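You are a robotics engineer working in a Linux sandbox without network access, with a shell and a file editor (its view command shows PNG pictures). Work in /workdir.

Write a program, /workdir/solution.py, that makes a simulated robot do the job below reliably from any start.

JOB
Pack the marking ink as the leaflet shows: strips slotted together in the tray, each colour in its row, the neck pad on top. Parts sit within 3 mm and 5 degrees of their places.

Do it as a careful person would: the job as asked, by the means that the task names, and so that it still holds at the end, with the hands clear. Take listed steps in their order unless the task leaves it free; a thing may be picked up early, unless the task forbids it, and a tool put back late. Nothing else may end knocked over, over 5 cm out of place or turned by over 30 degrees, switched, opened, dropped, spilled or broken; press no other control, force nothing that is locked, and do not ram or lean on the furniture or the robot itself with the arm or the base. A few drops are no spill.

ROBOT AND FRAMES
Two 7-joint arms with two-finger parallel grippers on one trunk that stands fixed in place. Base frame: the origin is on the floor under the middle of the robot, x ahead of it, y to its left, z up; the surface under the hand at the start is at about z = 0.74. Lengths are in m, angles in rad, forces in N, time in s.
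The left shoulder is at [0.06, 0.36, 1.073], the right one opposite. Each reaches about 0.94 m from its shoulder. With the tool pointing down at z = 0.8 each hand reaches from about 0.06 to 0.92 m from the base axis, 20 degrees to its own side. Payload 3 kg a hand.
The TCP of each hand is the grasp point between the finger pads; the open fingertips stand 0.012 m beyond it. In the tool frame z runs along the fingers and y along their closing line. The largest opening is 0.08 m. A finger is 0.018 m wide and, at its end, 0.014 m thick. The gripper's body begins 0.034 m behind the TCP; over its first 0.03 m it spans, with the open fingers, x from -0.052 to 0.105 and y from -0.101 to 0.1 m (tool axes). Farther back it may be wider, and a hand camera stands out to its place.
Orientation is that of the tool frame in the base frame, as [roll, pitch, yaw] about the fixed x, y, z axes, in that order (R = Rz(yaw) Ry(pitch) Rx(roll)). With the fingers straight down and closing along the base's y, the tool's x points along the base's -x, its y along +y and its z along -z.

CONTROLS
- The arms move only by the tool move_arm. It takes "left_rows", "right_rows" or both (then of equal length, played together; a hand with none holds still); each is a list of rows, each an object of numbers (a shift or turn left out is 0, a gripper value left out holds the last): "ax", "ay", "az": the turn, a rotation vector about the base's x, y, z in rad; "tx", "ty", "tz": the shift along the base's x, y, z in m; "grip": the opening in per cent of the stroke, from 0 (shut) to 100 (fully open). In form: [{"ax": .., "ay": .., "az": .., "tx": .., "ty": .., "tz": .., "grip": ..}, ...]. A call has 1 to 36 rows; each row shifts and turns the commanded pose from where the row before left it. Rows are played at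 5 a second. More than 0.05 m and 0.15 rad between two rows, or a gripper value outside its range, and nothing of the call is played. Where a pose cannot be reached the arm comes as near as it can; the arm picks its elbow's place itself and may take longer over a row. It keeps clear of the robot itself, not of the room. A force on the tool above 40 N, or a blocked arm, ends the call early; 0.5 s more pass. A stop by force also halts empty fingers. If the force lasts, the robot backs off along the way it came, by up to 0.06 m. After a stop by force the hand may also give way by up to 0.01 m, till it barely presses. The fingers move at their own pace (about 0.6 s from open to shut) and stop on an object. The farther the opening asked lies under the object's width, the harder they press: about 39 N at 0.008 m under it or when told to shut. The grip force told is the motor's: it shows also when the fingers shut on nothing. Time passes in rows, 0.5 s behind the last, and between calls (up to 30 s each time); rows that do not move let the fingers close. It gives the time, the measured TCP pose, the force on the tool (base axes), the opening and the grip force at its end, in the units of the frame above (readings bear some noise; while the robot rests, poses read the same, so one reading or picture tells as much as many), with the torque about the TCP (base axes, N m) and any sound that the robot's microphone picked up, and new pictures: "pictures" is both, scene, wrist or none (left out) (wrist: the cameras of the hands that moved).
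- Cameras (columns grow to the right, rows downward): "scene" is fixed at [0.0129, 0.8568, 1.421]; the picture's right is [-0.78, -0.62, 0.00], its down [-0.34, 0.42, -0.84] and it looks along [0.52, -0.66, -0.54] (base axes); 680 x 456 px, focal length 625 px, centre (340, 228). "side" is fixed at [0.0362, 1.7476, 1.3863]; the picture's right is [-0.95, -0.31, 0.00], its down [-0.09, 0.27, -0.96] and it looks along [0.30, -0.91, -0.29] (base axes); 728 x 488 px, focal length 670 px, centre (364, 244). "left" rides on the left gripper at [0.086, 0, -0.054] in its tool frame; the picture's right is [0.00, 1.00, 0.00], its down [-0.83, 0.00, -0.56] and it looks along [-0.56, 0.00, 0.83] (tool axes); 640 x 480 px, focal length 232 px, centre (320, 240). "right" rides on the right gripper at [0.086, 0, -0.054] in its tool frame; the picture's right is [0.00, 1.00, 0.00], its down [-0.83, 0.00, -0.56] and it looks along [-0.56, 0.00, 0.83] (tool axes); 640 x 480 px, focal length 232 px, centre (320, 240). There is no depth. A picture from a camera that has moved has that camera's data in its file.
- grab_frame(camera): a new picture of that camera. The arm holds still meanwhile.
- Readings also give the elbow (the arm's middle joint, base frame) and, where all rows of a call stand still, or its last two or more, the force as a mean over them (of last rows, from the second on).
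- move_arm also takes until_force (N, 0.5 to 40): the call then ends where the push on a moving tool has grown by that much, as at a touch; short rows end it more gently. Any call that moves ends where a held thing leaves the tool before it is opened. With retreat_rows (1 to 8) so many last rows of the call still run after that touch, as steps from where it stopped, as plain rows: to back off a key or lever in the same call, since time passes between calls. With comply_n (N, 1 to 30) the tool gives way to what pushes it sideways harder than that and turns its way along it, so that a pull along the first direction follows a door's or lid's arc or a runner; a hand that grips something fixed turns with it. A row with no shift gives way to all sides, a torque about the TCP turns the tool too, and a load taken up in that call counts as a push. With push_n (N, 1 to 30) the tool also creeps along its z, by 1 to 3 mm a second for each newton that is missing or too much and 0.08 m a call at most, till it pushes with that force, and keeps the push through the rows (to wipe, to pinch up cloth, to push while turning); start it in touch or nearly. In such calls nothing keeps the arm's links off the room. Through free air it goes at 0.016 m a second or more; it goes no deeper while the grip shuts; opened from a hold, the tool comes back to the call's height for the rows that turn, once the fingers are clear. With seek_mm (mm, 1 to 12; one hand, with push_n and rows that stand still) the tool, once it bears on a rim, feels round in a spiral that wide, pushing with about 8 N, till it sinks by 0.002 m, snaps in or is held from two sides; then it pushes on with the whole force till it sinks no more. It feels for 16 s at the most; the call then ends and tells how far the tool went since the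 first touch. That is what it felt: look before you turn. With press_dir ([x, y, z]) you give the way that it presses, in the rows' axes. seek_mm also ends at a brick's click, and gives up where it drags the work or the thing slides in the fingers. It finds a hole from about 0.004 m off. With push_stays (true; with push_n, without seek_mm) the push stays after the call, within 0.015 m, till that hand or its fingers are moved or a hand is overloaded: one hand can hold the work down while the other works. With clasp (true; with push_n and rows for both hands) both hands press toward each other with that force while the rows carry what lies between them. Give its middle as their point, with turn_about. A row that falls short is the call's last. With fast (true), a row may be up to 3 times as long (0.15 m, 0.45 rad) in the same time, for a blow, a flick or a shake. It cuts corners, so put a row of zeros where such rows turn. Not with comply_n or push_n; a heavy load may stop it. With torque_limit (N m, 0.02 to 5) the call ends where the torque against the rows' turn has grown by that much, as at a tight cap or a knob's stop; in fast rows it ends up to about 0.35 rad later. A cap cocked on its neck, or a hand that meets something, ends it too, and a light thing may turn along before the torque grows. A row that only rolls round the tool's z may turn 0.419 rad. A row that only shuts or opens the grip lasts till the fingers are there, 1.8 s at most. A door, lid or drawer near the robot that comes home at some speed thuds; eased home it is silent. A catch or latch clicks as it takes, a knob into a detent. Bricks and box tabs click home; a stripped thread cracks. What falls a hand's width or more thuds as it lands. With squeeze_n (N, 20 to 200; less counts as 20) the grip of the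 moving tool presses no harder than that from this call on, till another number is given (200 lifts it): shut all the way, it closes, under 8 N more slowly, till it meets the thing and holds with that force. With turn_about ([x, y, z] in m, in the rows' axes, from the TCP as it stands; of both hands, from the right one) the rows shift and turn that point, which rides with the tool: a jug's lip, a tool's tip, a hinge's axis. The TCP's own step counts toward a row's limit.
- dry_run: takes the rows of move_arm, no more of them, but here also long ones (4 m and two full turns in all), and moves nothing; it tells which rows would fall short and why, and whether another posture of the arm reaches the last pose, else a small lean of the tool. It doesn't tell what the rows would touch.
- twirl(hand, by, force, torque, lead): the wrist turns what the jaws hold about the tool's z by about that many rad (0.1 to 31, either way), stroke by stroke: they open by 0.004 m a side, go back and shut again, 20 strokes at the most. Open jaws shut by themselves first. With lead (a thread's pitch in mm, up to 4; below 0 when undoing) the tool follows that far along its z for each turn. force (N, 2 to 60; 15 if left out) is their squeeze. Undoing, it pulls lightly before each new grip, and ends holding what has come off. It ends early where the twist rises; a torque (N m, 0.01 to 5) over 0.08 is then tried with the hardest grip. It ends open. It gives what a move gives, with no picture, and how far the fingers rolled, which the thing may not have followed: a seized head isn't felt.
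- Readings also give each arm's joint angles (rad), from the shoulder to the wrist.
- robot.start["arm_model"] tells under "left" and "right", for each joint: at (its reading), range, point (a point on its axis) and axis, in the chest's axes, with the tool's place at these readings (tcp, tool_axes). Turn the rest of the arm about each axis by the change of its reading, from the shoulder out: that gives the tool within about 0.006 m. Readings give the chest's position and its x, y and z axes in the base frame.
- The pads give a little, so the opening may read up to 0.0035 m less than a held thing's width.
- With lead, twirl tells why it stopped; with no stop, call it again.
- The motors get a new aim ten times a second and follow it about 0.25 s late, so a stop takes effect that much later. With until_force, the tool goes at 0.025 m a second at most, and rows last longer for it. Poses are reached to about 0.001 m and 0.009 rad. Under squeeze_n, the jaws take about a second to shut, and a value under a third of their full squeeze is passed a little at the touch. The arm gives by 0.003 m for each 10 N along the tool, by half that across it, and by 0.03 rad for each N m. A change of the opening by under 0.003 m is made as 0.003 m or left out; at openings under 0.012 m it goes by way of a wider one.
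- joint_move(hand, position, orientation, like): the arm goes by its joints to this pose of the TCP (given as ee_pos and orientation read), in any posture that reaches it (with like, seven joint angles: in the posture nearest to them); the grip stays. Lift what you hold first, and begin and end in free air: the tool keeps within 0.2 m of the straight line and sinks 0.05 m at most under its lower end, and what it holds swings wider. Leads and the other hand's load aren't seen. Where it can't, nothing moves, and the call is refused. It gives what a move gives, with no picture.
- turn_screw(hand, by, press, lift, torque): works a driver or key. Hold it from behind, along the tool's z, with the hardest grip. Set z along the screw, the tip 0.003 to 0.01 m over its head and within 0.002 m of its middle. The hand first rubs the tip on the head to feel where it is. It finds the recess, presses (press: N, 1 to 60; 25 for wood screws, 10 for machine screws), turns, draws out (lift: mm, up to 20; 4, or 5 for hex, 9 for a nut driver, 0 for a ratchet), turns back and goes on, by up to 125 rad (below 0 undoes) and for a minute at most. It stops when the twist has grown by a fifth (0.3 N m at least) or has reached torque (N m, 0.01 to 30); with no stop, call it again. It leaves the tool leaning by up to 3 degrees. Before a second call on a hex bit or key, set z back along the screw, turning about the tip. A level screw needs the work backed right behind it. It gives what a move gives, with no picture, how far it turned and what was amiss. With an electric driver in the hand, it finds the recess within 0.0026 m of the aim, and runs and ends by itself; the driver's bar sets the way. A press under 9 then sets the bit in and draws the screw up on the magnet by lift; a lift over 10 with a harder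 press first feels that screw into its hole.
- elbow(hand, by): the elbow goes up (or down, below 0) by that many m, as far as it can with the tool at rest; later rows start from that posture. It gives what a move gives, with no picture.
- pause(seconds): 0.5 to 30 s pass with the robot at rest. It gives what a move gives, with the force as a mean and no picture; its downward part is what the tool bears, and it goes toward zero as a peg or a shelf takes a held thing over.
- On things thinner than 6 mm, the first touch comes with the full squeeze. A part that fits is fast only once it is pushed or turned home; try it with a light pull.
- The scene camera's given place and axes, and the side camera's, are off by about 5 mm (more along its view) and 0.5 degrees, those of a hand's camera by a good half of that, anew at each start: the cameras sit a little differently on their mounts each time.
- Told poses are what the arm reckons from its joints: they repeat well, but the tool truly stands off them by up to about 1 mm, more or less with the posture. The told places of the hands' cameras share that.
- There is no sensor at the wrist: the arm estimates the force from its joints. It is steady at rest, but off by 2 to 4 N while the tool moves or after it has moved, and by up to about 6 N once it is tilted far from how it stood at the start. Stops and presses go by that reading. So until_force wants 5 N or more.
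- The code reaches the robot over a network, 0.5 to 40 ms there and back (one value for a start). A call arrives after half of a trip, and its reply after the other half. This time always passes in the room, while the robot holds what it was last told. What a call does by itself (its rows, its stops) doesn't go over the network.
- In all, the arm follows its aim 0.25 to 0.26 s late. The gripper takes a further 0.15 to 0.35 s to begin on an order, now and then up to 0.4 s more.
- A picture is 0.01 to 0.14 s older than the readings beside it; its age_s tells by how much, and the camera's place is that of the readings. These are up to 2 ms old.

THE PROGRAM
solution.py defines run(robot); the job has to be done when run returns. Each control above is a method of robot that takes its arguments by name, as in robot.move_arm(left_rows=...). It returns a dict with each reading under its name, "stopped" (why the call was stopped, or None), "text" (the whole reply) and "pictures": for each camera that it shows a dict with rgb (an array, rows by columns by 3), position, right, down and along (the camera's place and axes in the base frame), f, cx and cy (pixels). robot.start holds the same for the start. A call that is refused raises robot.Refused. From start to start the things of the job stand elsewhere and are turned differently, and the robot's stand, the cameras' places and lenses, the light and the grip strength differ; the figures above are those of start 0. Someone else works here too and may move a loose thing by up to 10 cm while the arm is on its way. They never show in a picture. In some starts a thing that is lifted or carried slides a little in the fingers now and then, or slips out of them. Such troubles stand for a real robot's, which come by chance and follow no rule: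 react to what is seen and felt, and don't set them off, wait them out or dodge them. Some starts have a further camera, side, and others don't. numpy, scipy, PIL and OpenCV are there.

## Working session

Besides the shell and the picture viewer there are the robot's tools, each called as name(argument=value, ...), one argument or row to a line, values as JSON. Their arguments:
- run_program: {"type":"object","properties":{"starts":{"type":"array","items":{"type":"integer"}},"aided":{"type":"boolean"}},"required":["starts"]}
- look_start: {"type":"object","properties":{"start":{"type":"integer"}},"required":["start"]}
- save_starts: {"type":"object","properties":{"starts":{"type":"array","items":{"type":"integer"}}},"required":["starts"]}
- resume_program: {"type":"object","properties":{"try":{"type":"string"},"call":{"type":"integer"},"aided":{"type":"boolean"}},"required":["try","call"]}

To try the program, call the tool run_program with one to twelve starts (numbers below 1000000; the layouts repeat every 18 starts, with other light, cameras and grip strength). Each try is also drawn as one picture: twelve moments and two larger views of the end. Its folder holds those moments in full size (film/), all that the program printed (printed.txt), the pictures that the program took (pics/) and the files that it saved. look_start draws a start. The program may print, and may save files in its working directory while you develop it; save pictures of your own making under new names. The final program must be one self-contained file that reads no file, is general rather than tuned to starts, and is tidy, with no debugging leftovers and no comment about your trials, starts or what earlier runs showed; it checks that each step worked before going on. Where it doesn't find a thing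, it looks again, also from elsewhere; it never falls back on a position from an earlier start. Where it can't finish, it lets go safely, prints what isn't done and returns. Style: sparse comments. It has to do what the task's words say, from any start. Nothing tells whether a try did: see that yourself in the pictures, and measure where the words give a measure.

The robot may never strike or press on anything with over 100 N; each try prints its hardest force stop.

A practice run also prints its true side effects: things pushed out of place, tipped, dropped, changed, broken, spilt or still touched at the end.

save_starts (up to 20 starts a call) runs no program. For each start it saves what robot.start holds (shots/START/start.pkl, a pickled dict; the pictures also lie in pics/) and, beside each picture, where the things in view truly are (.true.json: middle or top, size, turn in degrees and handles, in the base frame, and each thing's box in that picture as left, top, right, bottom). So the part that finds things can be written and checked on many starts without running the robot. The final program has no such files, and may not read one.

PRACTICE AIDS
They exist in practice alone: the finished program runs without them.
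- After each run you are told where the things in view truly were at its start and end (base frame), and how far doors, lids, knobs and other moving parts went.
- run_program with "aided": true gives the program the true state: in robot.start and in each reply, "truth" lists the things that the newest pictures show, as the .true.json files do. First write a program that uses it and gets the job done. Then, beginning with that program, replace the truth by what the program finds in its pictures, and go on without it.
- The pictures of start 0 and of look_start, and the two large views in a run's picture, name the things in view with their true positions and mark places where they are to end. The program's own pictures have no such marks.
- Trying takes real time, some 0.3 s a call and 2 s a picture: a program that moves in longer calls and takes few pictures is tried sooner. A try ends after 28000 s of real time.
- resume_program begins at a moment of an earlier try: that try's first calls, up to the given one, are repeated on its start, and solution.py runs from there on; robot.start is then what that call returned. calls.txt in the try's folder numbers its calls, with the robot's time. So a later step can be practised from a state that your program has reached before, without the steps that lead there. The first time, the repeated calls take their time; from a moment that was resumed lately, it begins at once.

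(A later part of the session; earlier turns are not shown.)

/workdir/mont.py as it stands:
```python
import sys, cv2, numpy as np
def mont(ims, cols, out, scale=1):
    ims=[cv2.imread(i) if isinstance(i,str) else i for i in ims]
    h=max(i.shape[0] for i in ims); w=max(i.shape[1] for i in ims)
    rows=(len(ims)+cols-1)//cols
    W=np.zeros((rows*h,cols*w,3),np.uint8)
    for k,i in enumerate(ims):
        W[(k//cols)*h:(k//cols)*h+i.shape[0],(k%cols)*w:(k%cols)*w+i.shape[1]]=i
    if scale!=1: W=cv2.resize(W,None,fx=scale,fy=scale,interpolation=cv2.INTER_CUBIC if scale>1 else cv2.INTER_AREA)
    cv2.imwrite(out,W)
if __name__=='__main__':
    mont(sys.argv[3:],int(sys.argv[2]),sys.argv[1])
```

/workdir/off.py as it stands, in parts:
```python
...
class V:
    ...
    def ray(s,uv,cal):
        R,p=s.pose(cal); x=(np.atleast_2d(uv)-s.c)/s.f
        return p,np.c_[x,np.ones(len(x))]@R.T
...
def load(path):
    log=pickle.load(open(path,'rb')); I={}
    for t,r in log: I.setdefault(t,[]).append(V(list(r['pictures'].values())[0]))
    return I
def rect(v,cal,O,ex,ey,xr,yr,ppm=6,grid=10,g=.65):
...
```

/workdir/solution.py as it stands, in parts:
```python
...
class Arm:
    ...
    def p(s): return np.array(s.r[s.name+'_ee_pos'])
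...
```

run_program(
  starts=[0,1],
)

```text
start 0: the program ran to its end; ended at 60 s after 49 calls; force stops 0; side effects: none; picture: runs/004_start0/film.png
truly, at the start (base frame, m): bottle tray middle [0.623, 0.146, 0.775], turned 7.0 degrees; long strip middle [0.591, 0.471, 0.785], turned -93.0 degrees; long strip middle [0.631, 0.469, 0.785], turned -93.0 degrees; short strip middle [0.471, 0.478, 0.785], turned -93.0 degrees; short strip middle [0.511, 0.476, 0.785], turned -93.0 degrees; short strip middle [0.551, 0.474, 0.785], turned -93.0 degrees; black marking ink bottle middle [0.359, -0.191, 0.788], turned 109.0 degrees; black marking ink bottle middle [0.641, -0.145, 0.788], turned 147.0 degrees; black marking ink bottle middle [0.541, -0.025, 0.788], turned 42.0 degrees; blue marking ink bottle middle [0.56, -0.262, 0.788], turned 59.0 degrees; blue marking ink bottle middle [0.434, -0.04, 0.788], turned 154.0 degrees; blue marking ink bottle middle [0.755, -0.304, 0.788], turned 13.0 degrees; red marking ink bottle middle [0.347, -0.057, 0.788], turned -23.0 degrees; red marking ink bottle middle [0.818, -0.097, 0.788], turned 54.0 degrees; red marking ink bottle middle [0.562, -0.11, 0.788], turned -119.0 degrees; green marking ink bottle middle [0.69, -0.242, 0.788], turned -178.0 degrees
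truly, at the end (base frame, m): bottle tray middle [0.623, 0.146, 0.775], turned 7.0 degrees; long strip middle [0.591, 0.471, 0.785], turned -93.0 degrees; long strip middle [0.631, 0.469, 0.785], turned -93.0 degrees; short strip middle [0.471, 0.478, 0.785], turned -93.0 degrees; short strip middle [0.511, 0.476, 0.785], turned -93.0 degrees; short strip middle [0.551, 0.474, 0.785], turned -93.0 degrees; black marking ink bottle middle [0.359, -0.191, 0.788], turned 109.0 degrees; black marking ink bottle middle [0.641, -0.145, 0.788], turned 147.0 degrees; black marking ink bottle middle [0.541, -0.025, 0.788], turned 42.0 degrees; blue marking ink bottle middle [0.56, -0.262, 0.788], turned 59.0 degrees; blue marking ink bottle middle [0.434, -0.04, 0.788], turned 154.0 degrees; blue marking ink bottle middle [0.755, -0.304, 0.788], turned 13.0 degrees; red marking ink bottle middle [0.347, -0.057, 0.788], turned -23.0 degrees; red marking ink bottle middle [0.818, -0.097, 0.788], turned 54.0 degrees; red marking ink bottle middle [0.562, -0.11, 0.788], turned -119.0 degrees; green marking ink bottle middle [0.69, -0.242, 0.788], turned -178.0 degrees
left_grip_force: 0.1
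left_joint angles: [0.065, 0.476, 0.386, 1.827, -0.216, 0.878, -0.653]
left_elbow: [0.27, 0.3149, 1.3189]
right_ee_pos: [0.5709, -0.1491, 1.0885]
right_orientation: [-3.142, 0.0, 3.142]
right_contact_force: [0.5, -0.1, 0.8]
right_mean force: [0.44, -0.04, 0.67]
right_wrist_torque: [-0.02, 0.08, 0.03]
right_grip_width: 0.0799
right_grip_force: 0.0
right_joint angles: [0.251, 0.002, 0.14, 2.019, 0.0, 1.119, 0.391]
right_elbow: [0.1371, -0.3281, 1.3889]
left joints allow a turn about the tool's z of: [3.316, -2.967]
chest position: [-0.0001, 0.0001, 1.0733]
chest axes: [[1.0, 0.0, 0.0], [0.0, 1.0, 0.0], [0.0, 0.0, 1.0]]
left go [0.76 0.03 0.95] 5 {} err [-0.8  0.   0. ] [3.1 2.9 4.4] [-1.9, 0.8, -0.6] None 53.4 0.5
left go [0.76 0.03 0.95] 1 {} err [0.8 0.2 0.1] [1.7 1.1 4.4] [-1.6, 1.0, -0.8] None 54.4 0.3
left go [0.76 0.03 0.87] 3 {'until_force': 6} err [-0.4 -1.   0.2] [ 2.   0.3 -4.6] [-2.0, -0.4, 1.8] None 58.3 1.1
left go [0.76 0.03 0.87] 1 {} err [-0.1  0.5  0.5] [ 0.1 -0.4 -4.6] [-2.0, -1.2, 0.9] None 59.2 0.5
clock: 59.2
left_ee_pos: [0.7599, 0.0305, 0.8705]
left_orientation: [-3.142, 0.0, 1.937]
left_contact_force: [-2.0, -1.2, 0.9]
left_wrist_torque: [0.08, -0.2, 0.13]
left_grip_width: 0.0799
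left_grip_force: 0.0
left_joint angles: [0.253, 0.997, 0.311, 1.079, -0.293, 1.107, -0.644]
left_elbow: [0.3518, 0.2578, 1.179]
right_ee_pos: [0.5709, -0.1492, 1.0885]
right_orientation: [-3.142, 0.0, 3.142]
right_contact_force: [0.6, -0.1, -0.4]
right_wrist_torque: [0.0, 0.11, 0.09]
right_grip_width: 0.0799
right_grip_force: 0.0
right_joint angles: [0.251, 0.002, 0.14, 2.019, 0.0, 1.119, 0.391]
right_elbow: [0.1371, -0.3281, 1.3889]
left joints allow a turn about the tool's z of: [3.142, -2.967]
chest position: [-0.0001, 0.0001, 1.0733]
chest axes: [[1.0, 0.0, 0.0], [0.0, 1.0, 0.0], [0.0, 0.0, 1.0]]
{'stopped': None, 'text': 'every row is in reach', 'every row is in reach': '', 'pictures': {}}
{'stopped': None, 'text': 'left hand would fall short: row 3 (row 3: the arm is stretched; short by 0.022 m and 0.0 rad; no clear posture reaches the last pose from here; it does with the tool turned by [-0.209, -0.471, 0.0] rad about the base axes)', 'left hand would fall short': 'row 3 (row 3: the arm is stretched; short by 0.022 m and 0.0 rad; no clear posture reaches the last pose from here; it does with the tool turned by [-0.209, -0.471, 0.0] rad about the base axes)', 'pictures': {}}
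0.4826624393463135
0.6756415367126465 dict_keys(['left'])

start 1: the program ran to its end; ended at 59 s after 49 calls; force stops 0; side effects: none; picture: runs/004_start1/film.png
truly, at the start (base frame, m): bottle tray middle [0.534, 0.176, 0.775], turned 109.0 degrees; long strip middle [0.485, 0.413, 0.785], turned -99.0 degrees; long strip middle [0.524, 0.407, 0.785], turned -99.0 degrees; short strip middle [0.366, 0.432, 0.785], turned -99.0 degrees; short strip middle [0.406, 0.426, 0.785], turned -99.0 degrees; short strip middle [0.445, 0.419, 0.785], turned -99.0 degrees; black marking ink bottle middle [0.497, -0.114, 0.788], turned -147.0 degrees; black marking ink bottle middle [0.653, -0.106, 0.788], turned -15.0 degrees; black marking ink bottle middle [0.758, -0.188, 0.788], turned -43.0 degrees; blue marking ink bottle middle [0.641, -0.32, 0.788], turned -115.0 degrees; blue marking ink bottle middle [0.357, -0.202, 0.788], turned -44.0 degrees; blue marking ink bottle middle [0.508, -0.214, 0.788], turned -109.0 degrees; red marking ink bottle middle [0.251, -0.143, 0.788], turned -19.0 degrees; red marking ink bottle middle [0.496, -0.021, 0.788], turned -143.0 degrees; red marking ink bottle middle [0.346, -0.101, 0.788], turned -117.0 degrees; green marking ink bottle middle [0.569, -0.064, 0.788], turned 81.0 degrees
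truly, at the end (base frame, m): bottle tray middle [0.534, 0.176, 0.775], turned 109.0 degrees; long strip middle [0.485, 0.413, 0.785], turned -99.0 degrees; long strip middle [0.524, 0.407, 0.785], turned -99.0 degrees; short strip middle [0.366, 0.432, 0.785], turned -99.0 degrees; short strip middle [0.406, 0.426, 0.785], turned -99.0 degrees; short strip middle [0.445, 0.419, 0.785], turned -99.0 degrees; black marking ink bottle middle [0.497, -0.114, 0.788], turned -147.0 degrees; black marking ink bottle middle [0.653, -0.106, 0.788], turned -15.0 degrees; black marking ink bottle middle [0.758, -0.188, 0.788], turned -43.0 degrees; blue marking ink bottle middle [0.641, -0.32, 0.788], turned -115.0 degrees; blue marking ink bottle middle [0.357, -0.202, 0.788], turned -44.0 degrees; blue marking ink bottle middle [0.508, -0.214, 0.788], turned -109.0 degrees; red marking ink bottle middle [0.251, -0.143, 0.788], turned -19.0 degrees; red marking ink bottle middle [0.496, -0.021, 0.788], turned -143.0 degrees; red marking ink bottle middle [0.346, -0.101, 0.788], turned -117.0 degrees; green marking ink bottle middle [0.569, -0.064, 0.788], turned 81.0 degrees
ht_orientation: [-3.142, 0.0, 3.141]
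right_contact_force: [-0.6, -0.8, -0.2]
right_mean force: [-0.57, -0.8, -0.18]
right_wrist_torque: [0.02, 0.02, 0.06]
right_grip_width: 0.08
right_grip_force: 0.1
right_joint angles: [0.175, -0.215, 0.12, 2.456, 0.033, 0.899, 0.271]
right_elbow: [0.0711, -0.3481, 1.3992]
left joints allow a turn about the tool's z of: [3.316, -2.967]
chest position: [0.0, 0.0001, 1.0728]
chest axes: [[1.0, 0.0, 0.0], [0.0, 1.0, 0.0], [0.0, 0.0, 1.0]]
left go [0.76 0.03 0.95] 5 {} err [0.2 0.  0.6] [ 0.1 -0.4 -0.6] [0.0, 0.7, 0.5] None 54.6 0.7
left go [0.76 0.03 0.95] 1 {} err [ 0.1 -0.1 -0.5] [ 0.6 -1.5 -0.6] [0.1, -1.3, 0.6] None 55.5 0.3
left go [0.76 0.03 0.87] 3 {'until_force': 6} err [ 0.8 -0.5 77.2] [-5.9 -4.   0.4] [0.1, -0.4, -0.9] stopped in row 1 (left hand): the force on the tool changed by as much as was asked; the commanded pose now lies on the row's line, as far along as the tool got 56.7 0.5
left go [0.76 0.03 0.87] 3 {} err [-0.6 -0.7  3.3] [ -0.8 -17.1   6.5] [-3.3, 0.3, 7.7] None 58.0 0.8
clock: 58.0
left_ee_pos: [0.7594, 0.0293, 0.8733]
left_orientation: [3.126, 0.007, 1.948]
left_contact_force: [-3.3, 0.3, 7.7]
left_wrist_torque: [0.32, -0.72, 0.14]
left_grip_width: 0.08
left_grip_force: 0.1
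left_joint angles: [0.253, 0.981, 0.311, 1.105, -0.3, 1.082, -0.625]
left_elbow: [0.35, 0.2589, 1.184]
right_ee_pos: [0.4935, -0.2274, 1.0181]
right_orientation: [-3.142, 0.0, 3.141]
right_contact_force: [-1.5, -0.2, 0.4]
right_wrist_torque: [-0.05, -0.13, 0.14]
right_grip_width: 0.08
right_grip_force: 0.0
right_joint angles: [0.175, -0.216, 0.12, 2.457, 0.033, 0.899, 0.272]
right_elbow: [0.07, -0.3479, 1.3989]
left joints allow a turn about the tool's z of: [3.142, -2.967]
chest position: [-0.0002, 0.0001, 1.0728]
chest axes: [[1.0, 0.0, 0.0003], [0.0, 1.0, 0.0], [-0.0003, 0.0, 1.0]]
{'stopped': None, 'text': 'every row is in reach', 'every row is in reach': '', 'pictures': {}}
{'stopped': None, 'text': 'left hand would fall short: row 2, 3 (row 2: the arm is stretched; short by 0.003 m and 0.0 rad; no clear posture reaches the last pose from here; it does with the tool turned by [-0.209, -0.471, 0.0] rad about the base axes)', 'left hand would fall short': 'row 2, 3 (row 2: the arm is stretched; short by 0.003 m and 0.0 rad; no clear posture reaches the last pose from here; it does with the tool turned by [-0.209, -0.471, 0.0] rad about the base axes)', 'pictures': {}}
0.5459730625152588
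0.7552516460418701 dict_keys(['left'])
```

```bash
cd /workdir; ls -la --time-style=full-iso runs runs/*start1; cat runs/003*/printed.txt
```

```text
runs:
total 20
drwxr-xr-x 5 agent agent 4096 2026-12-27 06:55:31.332884971 +0000 .
drwxr-xr-x 7 agent agent 4096 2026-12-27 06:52:48.596892279 +0000 ..
drwxr-xr-x 4 agent agent 4096 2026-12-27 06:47:12.724907363 +0000 002_start0
drwxr-xr-x 4 agent agent 4096 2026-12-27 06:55:55.344883893 +0000 004_start0
drwxr-xr-x 4 agent agent 4096 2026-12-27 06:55:59.400883710 +0000 004_start1

runs/004_start1:
total 1396
drwxr-xr-x 4 agent agent    4096 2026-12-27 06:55:59.400883710 +0000 .
drwxr-xr-x 5 agent agent    4096 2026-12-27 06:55:31.332884971 +0000 ..
-rw-r--r-- 1 agent agent     913 1970-01-01 00:00:00.000000000 +0000 calls.txt
drwxr-xr-x 2 agent agent    4096 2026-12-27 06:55:59.392883711 +0000 film
-rw-r--r-- 1 agent agent 1396211 1970-01-01 00:00:00.000000000 +0000 film.png
drwxr-xr-x 2 agent agent    4096 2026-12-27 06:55:52.659018991 +0000 pics
-rw-r--r-- 1 agent agent    7337 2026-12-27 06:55:52.672884013 +0000 printed.txt
-rw-r--r-- 1 agent agent    2750 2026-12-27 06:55:31.339258974 +0000 solution.pycat: 'runs/003*/printed.txt': No such file or directory
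```

```bash
cd /workdir && head -42 runs/004_start0/printed.txt; ls runs/004_start1/film
```

```text
left go [0.6  0.2  0.95] 8 {} err [ 0.3  0.  -0.3] [0.3 4.3 3.6] [-0.5, 0.0, 1.3] None 2.4 0.8
  rows {} 1 {} -> [0.5998 0.1999 0.9502] [-3.141, -0.004, -2.838] [-0.5, -0.1, 1.4] 0.0799 0.0 None 3.1 0.2
  rows {} 3 {} -> [0.5998 0.2    0.9502] [-3.141, -0.004, -2.838] [-0.6, -0.1, 1.3] 0.0799 0.1 None 4.2 0.3
left go [0.6  0.2  0.95] 1 {} err [-0.2 -0.1  0.2] [ 4.9 -3.7 -5.4] [-0.3, -0.1, 1.5] None 5.2 0.3
left go [0.6  0.2  0.95] 1 {} err [-0.2 -0.1  0.2] [-0.8  3.9  3.6] [-0.2, 0.3, 1.4] None 6.1 0.5
left go [0.6  0.2  0.95] 1 {} err [ 0.3 -0.2 -0.2] [-2.  -5.8 -3.4] [-1.3, 0.1, 1.0] None 7.0 0.3
  rows {'tx': 0.0005} 2 {} -> [0.6003 0.1998 0.9498] [-3.138, 0.005, -2.845] [-1.2, 0.1, 1.0] 0.0799 0.0 None 8.0 0.3
  rows {'tx': 0.0005} 2 {} -> [0.6011 0.2005 0.9499] [-3.138, 0.005, -2.845] [-1.2, 0.2, 0.7] 0.0799 0.1 None 8.9 0.3
  rows {'tx': 0.0005} 2 {} -> [0.6019 0.1997 0.9499] [-3.138, 0.005, -2.845] [-0.9, 1.0, 0.7] 0.0799 0.1 None 9.8 0.2
  rows {'tx': 0.0005} 2 {} -> [0.6019 0.1997 0.9499] [-3.138, 0.005, -2.845] [-0.9, 0.9, 0.6] 0.0799 0.0 None 10.8 0.3
  rows {'ty': -0.001} 2 {} -> [0.6025 0.1989 0.9498] [-3.138, 0.005, -2.845] [-1.2, 0.9, 0.2] 0.0799 0.1 None 11.7 0.5
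  rows {'ty': -0.001} 2 {} -> [0.6022 0.1975 0.9497] [-3.138, 0.005, -2.845] [-0.7, 1.1, 0.3] 0.0799 0.0 None 12.7 0.3
  rows {'ty': -0.001} 2 {} -> [0.6022 0.1976 0.9497] [-3.138, 0.005, -2.845] [-0.7, 1.1, 0.2] 0.0799 0.2 None 13.6 0.3
  rows {'ty': -0.001} 2 {} -> [0.6023 0.196  0.9496] [-3.138, 0.005, -2.845] [-0.3, 1.5, 0.0] 0.0799 0.1 None 14.5 0.3
  rows {'az': 0.005} 2 {} -> [0.6023 0.196  0.9496] [-3.138, 0.005, -2.836] [-0.2, 1.4, 0.1] 0.0799 0.0 None 15.4 0.3
  rows {'az': 0.005} 2 {} -> [0.6023 0.196  0.9496] [-3.138, 0.005, -2.836] [-0.2, 1.4, 0.1] 0.0799 0.0 None 16.4 0.3
  rows {'az': 0.005} 2 {} -> [0.6023 0.196  0.9496] [-3.138, 0.005, -2.828] [-0.1, 0.9, 0.2] 0.0799 0.1 None 17.3 0.5
  rows {'az': 0.005} 2 {} -> [0.6023 0.196  0.9496] [-3.138, 0.005, -2.828] [-0.1, 0.9, 0.2] 0.0799 0.0 None 18.3 0.3
  rows {'ax': 0.005} 2 {} -> [0.6023 0.196  0.9496] [-3.138, 0.005, -2.828] [-0.1, 0.8, 0.3] 0.0799 0.1 None 19.2 0.3
  rows {'ax': 0.005} 2 {} -> [0.6023 0.1959 0.9496] [3.133, 0.009, -2.827] [0.0, 0.8, 0.6] 0.0799 0.1 None 20.1 0.3
  rows {'ax': 0.005} 2 {} -> [0.6023 0.1958 0.9496] [3.133, 0.01, -2.827] [0.0, 0.7, 0.5] 0.0799 0.1 None 21.1 0.3
  rows {'ax': 0.005} 2 {} -> [0.6023 0.1958 0.9496] [3.126, 0.007, -2.827] [-0.3, 0.8, 0.3] 0.0799 0.1 None 22.0 0.3
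left go [0.65 0.1  0.93] 16 {} err [0.5 0.3 0.2] [ 0.9 -7.8  4.4] [-1.8, 0.5, 1.2] None 25.9 1.3
left go [0.65 0.1  0.93] 1 {} err [-0.3 -0.2  0.4] [-5.2 -0.3  4.4] [-1.8, 0.8, 0.9] None 26.9 0.3
left go [0.65 0.1  0.93] 1 {} err [-0.4 -0.2 -0.5] [ 0.8  6.3 -4.6] [-1.0, 0.4, 0.8] None 27.8 0.3
left go [0.65 0.1  0.93] 1 {} err [0.6 0.3 0.6] [ 0.8  6.3 -4.6] [-1.4, -0.3, 0.4] None 28.8 0.5
left go [0.65 0.1  0.86] 3 {} err [-0.3  0.1 -0.5] [ 0.5 -6.9  4.4] [-0.7, 1.0, 1.0] None 30.1 0.4
left go [0.65 0.1  0.86] 1 {} err [-0.3  0.  -0.4] [ 0.5 -6.9  4.4] [-0.8, 0.9, 1.0] None 31.0 0.3
left go [0.65 0.1  0.86] 1 {} err [ 0.6 -0.6  0.6] [ 0.8  6.3 -4.6] [-1.1, -0.1, 0.7] None 31.9 0.3
left go [0.65 0.1  0.93] 7 {} err [ 0.1  0.2 -0.4] [ 0.8  6.3 -4.6] [-0.5, -0.6, -0.4] None 34.1 0.6
left go [0.65 0.1  0.93] 1 {} err [ 0.   0.3 -0.3] [-0.4 -7.2  4.4] [-0.5, -0.1, -0.7] None 35.0 0.5
left go [0.65 0.1  0.86] 3 {'until_force': 6} err [-0.2 -0.3  0.6] [-4.3  0.   4.4] [-0.5, -0.2, 0.4] None 38.5 0.9
left go [0.65 0.1  0.86] 1 {'until_force': 6} err [-0.1  0.2 -0.6] [ 3.4 -0.4 -2.6] [-1.1, -0.7, -0.2] None 39.5 0.3
left go [0.65 0.1  0.93] 15 {} err [-0.1 -0.2  0.3] [ 3.4 -0.4 -2.6] [-0.9, 0.4, -0.3] None 43.6 1.3
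left go [0.65 0.1  0.93] 1 {} err [-0.1 -0.2  0.3] [ 3.4 -0.4 -2.6] [-0.9, 0.4, -0.2] None 45.0 0.4
  rows {'grip': 30} 1 {} -> [0.6504 0.1007 0.9303] [-3.14, 0.007, 1.939] [-1.1, -0.2, -0.1] 0.0244 0.1 None 46.1 0.5
  rows {'grip': 18} 1 {} -> [0.6503 0.1007 0.9302] [-3.14, 0.007, 1.939] [-1.0, -0.2, -0.2] 0.0142 0.0 None 47.0 0.3
  rows {'grip': 0} 1 {} -> [0.6503 0.1007 0.9302] [-3.14, 0.007, 1.939] [-1.1, -0.2, -0.1] 0.0 27.6 None 48.0 0.3
  rows {'grip': 18} 1 {} -> [0.6503 0.1007 0.9302] [-3.14, 0.007, 1.939] [-1.1, -0.2, -0.1] 0.0139 0.0 None 49.1 0.3
  rows {'grip': 14} 1 {} -> [0.6503 0.1007 0.9302] [-3.14, 0.007, 1.939] [-1.1, -0.2, -0.1] 0.0109 0.1 None 50.4 0.3
  rows {'grip': 100} 1 {} -> [0.6503 0.1007 0.9302] [-3.14, 0.007, 1.939] [-1.1, -0.2, -0.2] 0.0799 0.1 None 51.7 0.6
clock: 51.7
00_0s.png
01_6s.png
02_11s.png
03_17s.png
04_26s.png
05_31s.png
06_31s.png
07_39s.png
08_45s.png
09_51s.png
10_57s.png
11_59s.png
```

View /workdir/runs/004_start1/film.png

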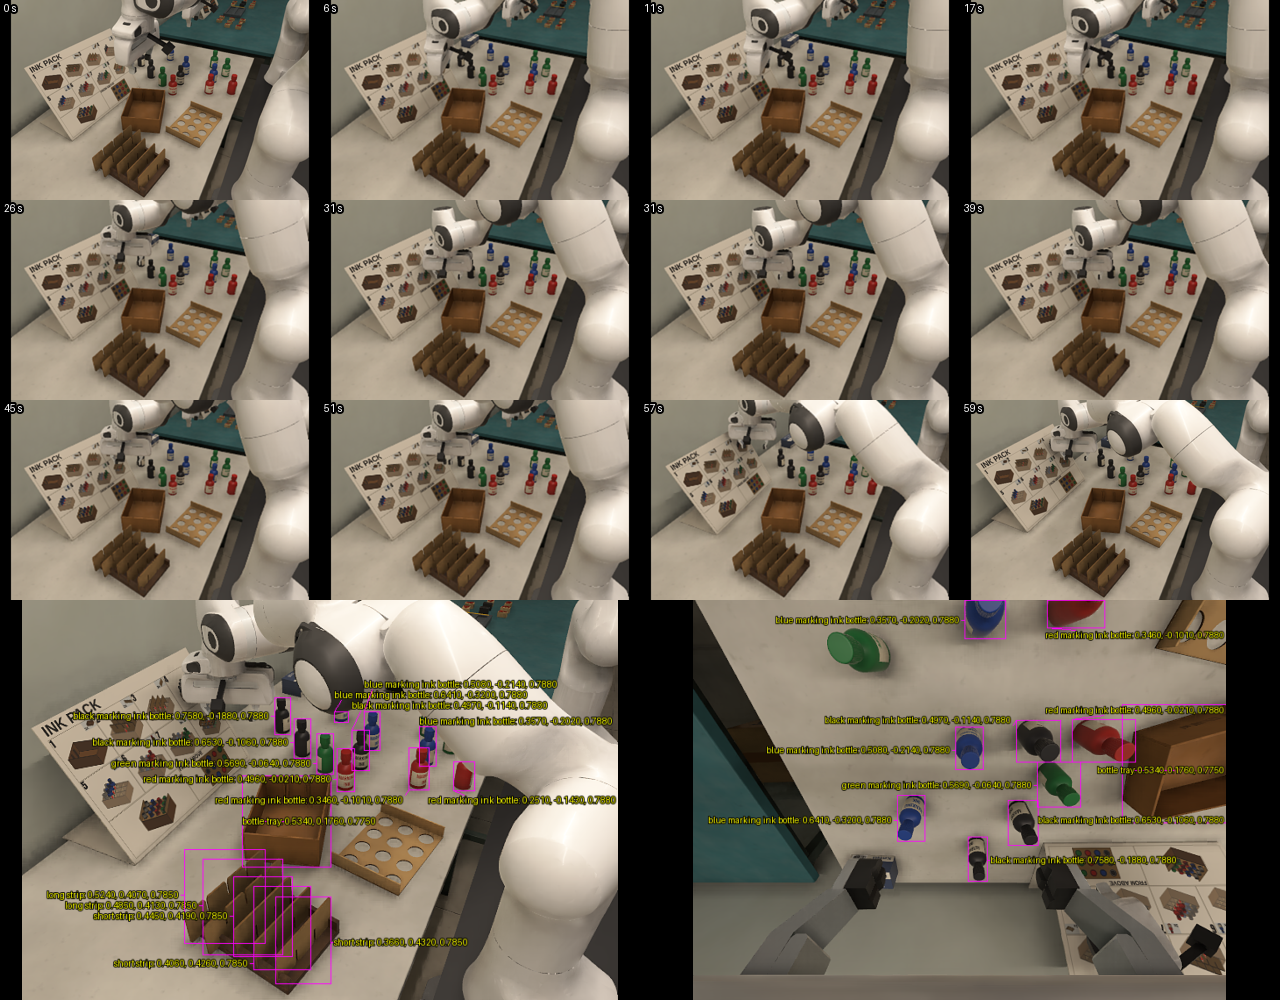

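```bash
cd /workdir && cat > t5.py <<'E'
from off import *
I=load('runs/002_start0/log.pkl'); cal=np.load('calL0.npy')
def tri(obs):
    A=np.zeros((3,3));b=np.zeros(3)
    for v,uv in obs:
        o,d=v.ray(np.array(uv,float),cal); d=d[0]/np.linalg.norm(d); M=np.eye(3)-np.outer(d,d); A+=M;b+=M@o
    return np.linalg.solve(A,b)
L=I['leaf']; T=I['tray']
def dots(v,box):
    x0,y0,x1,y1=box; c=v.rgb[y0:y1,x0:x1].astype(float); out=[]
    for m in [(c[...,1]>c[...,0]*1.2),(c[...,0]>c[...,1]*2),(c[...,2]>c[...,0]*1.1)]:
        n,l,st,ce=cv2.connectedComponentsWithStats(m.astype(np.uint8)); out.append(sorted([tuple(ce[i]+[x0,y0]) for i in range(1,n) if st[i,4]>15],key=lambda p:p[1]))
    return sum(out,[])
D=[dots(L[0],(140,150,215,210)),dots(L[1],(188,180,280,248)),dots(L[2],(70,180,168,248)),dots(T[0],(228,314,310,380))]
print([len(d) for d in D])
P=np.array([tri([(v,d[i]) for v,d in zip([L[0],L[1],L[2],T[0]],D)]) for i in range(9)]); print(P.round(4))
c=P.mean(0); u,s,vt=np.linalg.svd(P-c); n=vt[2]*np.sign(vt[2][2]); print(c,n,np.degrees(np.arcsin(n[2])))
ex=np.cross([0,0,1],n); ex/=np.linalg.norm(ex); ey=np.cross(n,ex); O=c-ey*(c[2]-.74)/ey[2]; print(O,ex,ey)
mont([rect(L[0],cal,O,ex,ey,(-350,130),(-20,340),2,20),rect(L[1],cal,O,ex,ey,(-100,100),(-20,140),4.5,10)],2,'v/a.png')
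E
python3 t5.py
```

```text
[9, 9, 10, 9]
[[0.8088 0.076  0.7664]
 [0.8467 0.0673 0.7631]
 [0.821  0.0814 0.8046]
 [0.7951 0.1057 0.7922]
 [0.8105 0.1024 0.7859]
 [0.8206 0.1028 0.8048]
 [0.795  0.1257 0.7922]
 [0.81   0.1238 0.7861]
 [0.8202 0.1241 0.8049]]
[0.81422508 0.1010267  0.78892057] [-0.59269907 -0.59646676  0.54123491] 32.76774407375569
[0.79203022 0.07869076 0.74      ] [ 0.70934358 -0.70486288  0.        ] [0.3814964  0.38392151 0.84087144]
```

View /workdir/v/a.png

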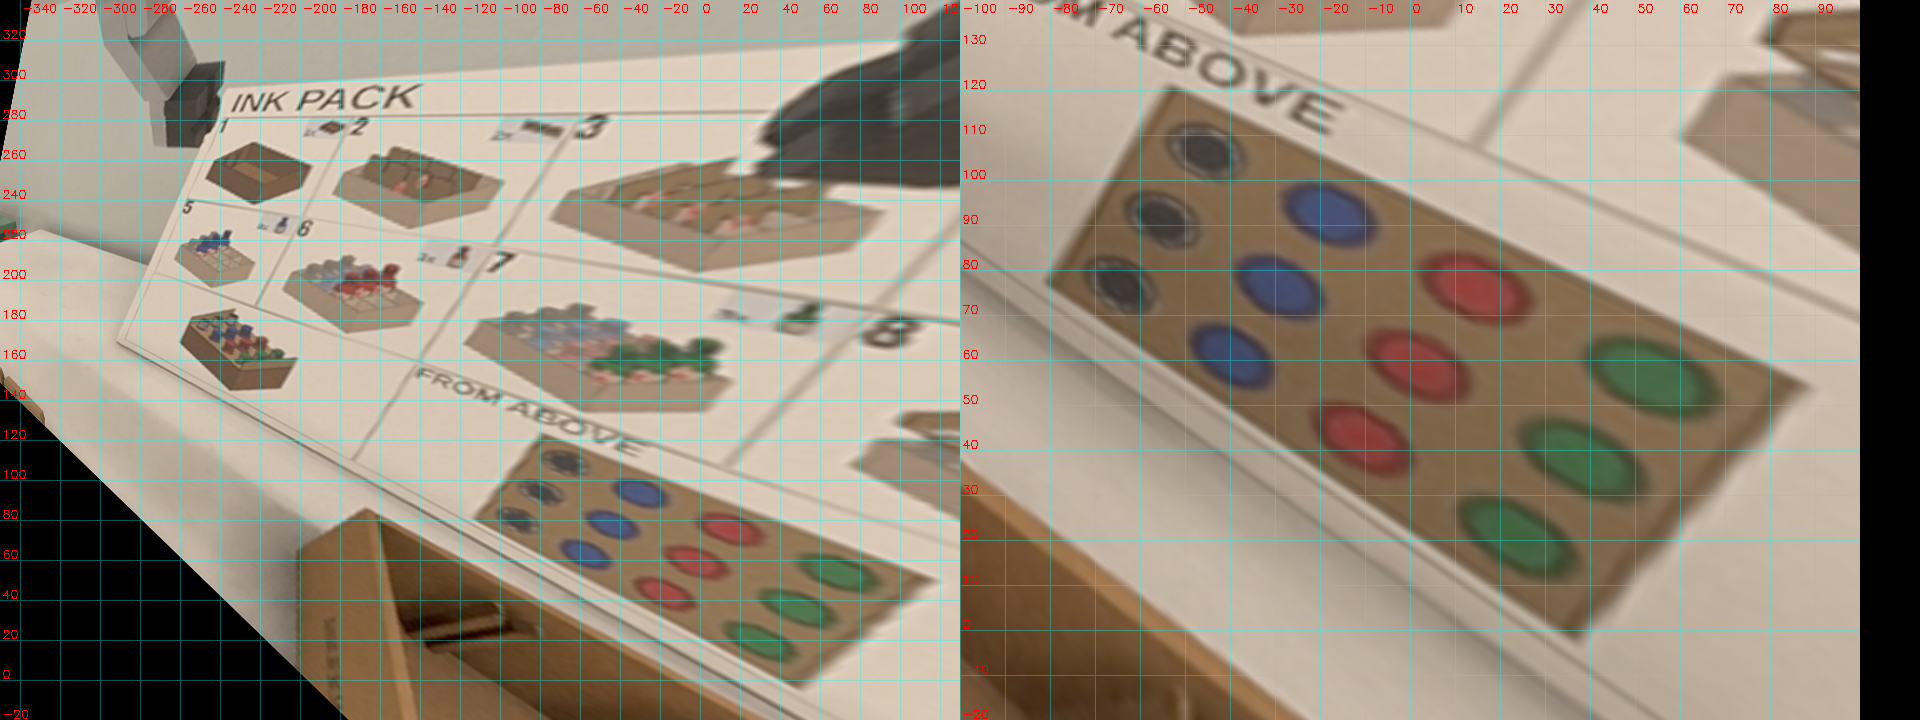

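```bash
cd /workdir && sed -i 's/zip(\[L\[0\],L\[1\],L\[2\],T\[0\]\],D)/zip([L[0],L[1],T[0]],[D[0],D[1],D[3]])/' t5.py && python3 t5.py
```

```text
[9, 9, 10, 9]
[[0.8087 0.076  0.7664]
 [0.8194 0.0764 0.7856]
 [0.8306 0.0763 0.8045]
 [0.8082 0.0981 0.7665]
 [0.8195 0.0981 0.7853]
 [0.8304 0.0983 0.8045]
 [0.8083 0.1198 0.7664]
 [0.819  0.12   0.7854]
 [0.8297 0.1203 0.8047]]
[0.81932076 0.09814983 0.78548793] [-0.86765196 -0.01159161  0.49703693] 29.80415796190924
[0.79326752 0.09780176 0.74      ] [ 0.01335856 -0.99991077  0.        ] [0.49699258 0.0066397  0.86772939]
```

View /workdir/v/a.png

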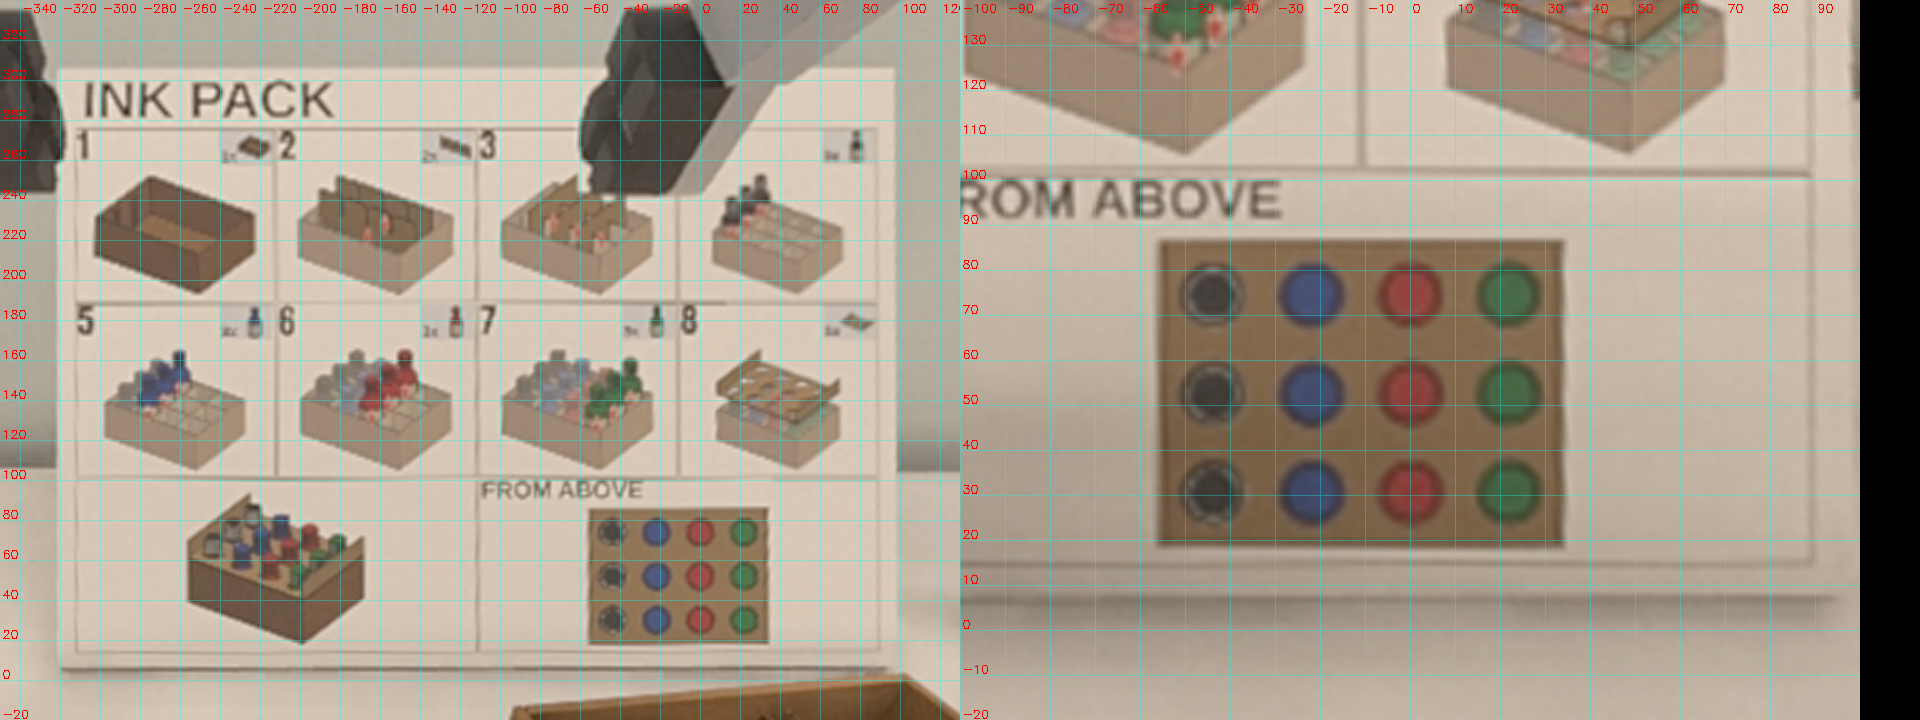

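```bash
cd /workdir && df -h . | tail -1 && cat > solution.py <<'E'
import numpy as np, pickle
from scipy.spatial.transform import Rotation as Rot

FLIP = np.diag([-1.0, 1.0, -1.0])
def wrap(a): return (a + np.pi) % (2 * np.pi) - np.pi
def pose(p, yaw=0.0, lean=0.0, roll=0.0):
    T = np.eye(4); T[:3,:3] = Rot.from_euler("ZYX", [yaw, -lean, roll]).as_matrix() @ FLIP; T[:3,3] = p
    return T

class Arm:
    def __init__(s, robot, name):
        s.robot, s.name = robot, name
        s.side = 1 if name=='left' else -1
        s.shoulder = np.array([0.06, 0.36*s.side, 1.073])
        s.r = robot.start; s.aim = s.T
    @property
    def T(s):
        T=np.eye(4); T[:3,:3]=Rot.from_euler('xyz', s.r[s.name+'_orientation']).as_matrix(); T[:3,3]=s.r[s.name+'_ee_pos']; return T
    def bearing(s,p): return np.arctan2(p[1]-s.shoulder[1], p[0]-s.shoulder[0])
    def coords(s,T):
        yaw,pitch,roll=Rot.from_matrix(T[:3,:3]@FLIP).as_euler('ZYX')
        mid=s.bearing(T[:3,3])-s.side*np.pi/4
        return np.r_[T[:3,3],mid+wrap(yaw-mid),-pitch,roll]
    def stretch(s,T):
        z=T[:3,2]; F=T[:3,3]-0.207*z; d=s.shoulder-F; u=d-(d@z)*z
        return np.linalg.norm(F+0.088*u/np.linalg.norm(u)-s.shoulder)
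    def go(s,T,grip=None,**kw):
        a,b=s.coords(s.aim),s.coords(T)
        n=int(max(np.linalg.norm((b-a)[:3])/0.04,np.abs(b-a)[3:].sum()/0.13))+1
        rows=[]
        for k in range(1,n+1):
            c=a+(b-a)*k/n; N=pose(c[:3],*c[3:])
            rows.append(dict(zip(('tx','ty','tz','ax','ay','az'),map(float,np.r_[N[:3,3]-s.aim[:3,3],Rot.from_matrix(N[:3,:3]@s.aim[:3,:3].T).as_rotvec()]))))
            if grip is not None: rows[-1]['grip']=grip
            s.aim=N
        rows.append({})
        for i in range(0,len(rows),36):
            s.r=s.robot.move_arm(**{s.name+'_rows':rows[i:i+36]},**kw)
        M=s.T
        print(s.name,np.round(b,3),round(s.stretch(T),3),'err',np.round((M-T)[:3,3]*1000,1),np.round(Rot.from_matrix(M[:3,:3]@T[:3,:3].T).as_rotvec()*1000,1),s.r[s.name+'_joint angles'],s.r['stopped'],s.r['clock'])

def run(robot):
    tr=[t for t in robot.start['truth']['things'] if t['name']=='bottle tray'] if isinstance(robot.start['truth'],dict) else [t for t in robot.start['truth'] if t['name']=='bottle tray']
    c=np.array(tr[0]['centre'])
    log=[]
    L,R=Arm(robot,'left'),Arm(robot,'right')
    for a in (L,R): log.append(('start',a.name,robot.start['pictures'][a.name],a.T,0.08))
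    def snap(a,tag):
        r=robot.grab_frame(camera=a.name); log.append((tag,a.name,r['pictures'][a.name],a.T,a.r[a.name+'_grip_width']))
        log_truth.append(r.get('truth'))
    log_truth=[robot.start['truth']]
    park=lambda a: a.go(pose([0.33,0.48*a.side,1.12],0))
    park(R)
    for a,spots in ((L,[(0.48,0.40),(0.62,0.14)]),(R,[(0.45,-0.28),(0.68,-0.18)])):
        for xy in spots:
            a.go(pose([*xy,1.06],0,-0.3)); snap(a,'survey')
        b=a.bearing(c)
        for turn,z,lean in ((1.4,1.0,0),(0.7,0.93,0),(0,0.95,-0.25),(-0.7,0.93,0),(-1.6,1.0,0)):
            p=np.array([c[0]-0.02,c[1],z]); yaw=b+turn*a.side
            while a.stretch(pose(p,yaw,lean))>0.69: p[:2]-=0.01*np.array([np.cos(b),np.sin(b)])
            a.go(pose(p,yaw,lean)); snap(a,'cal')
        park(a)
    pickle.dump((log,log_truth),open('log.pkl','wb'))
E
```

```text
/dev/vda        252G  1.6G   80G   2% /
```

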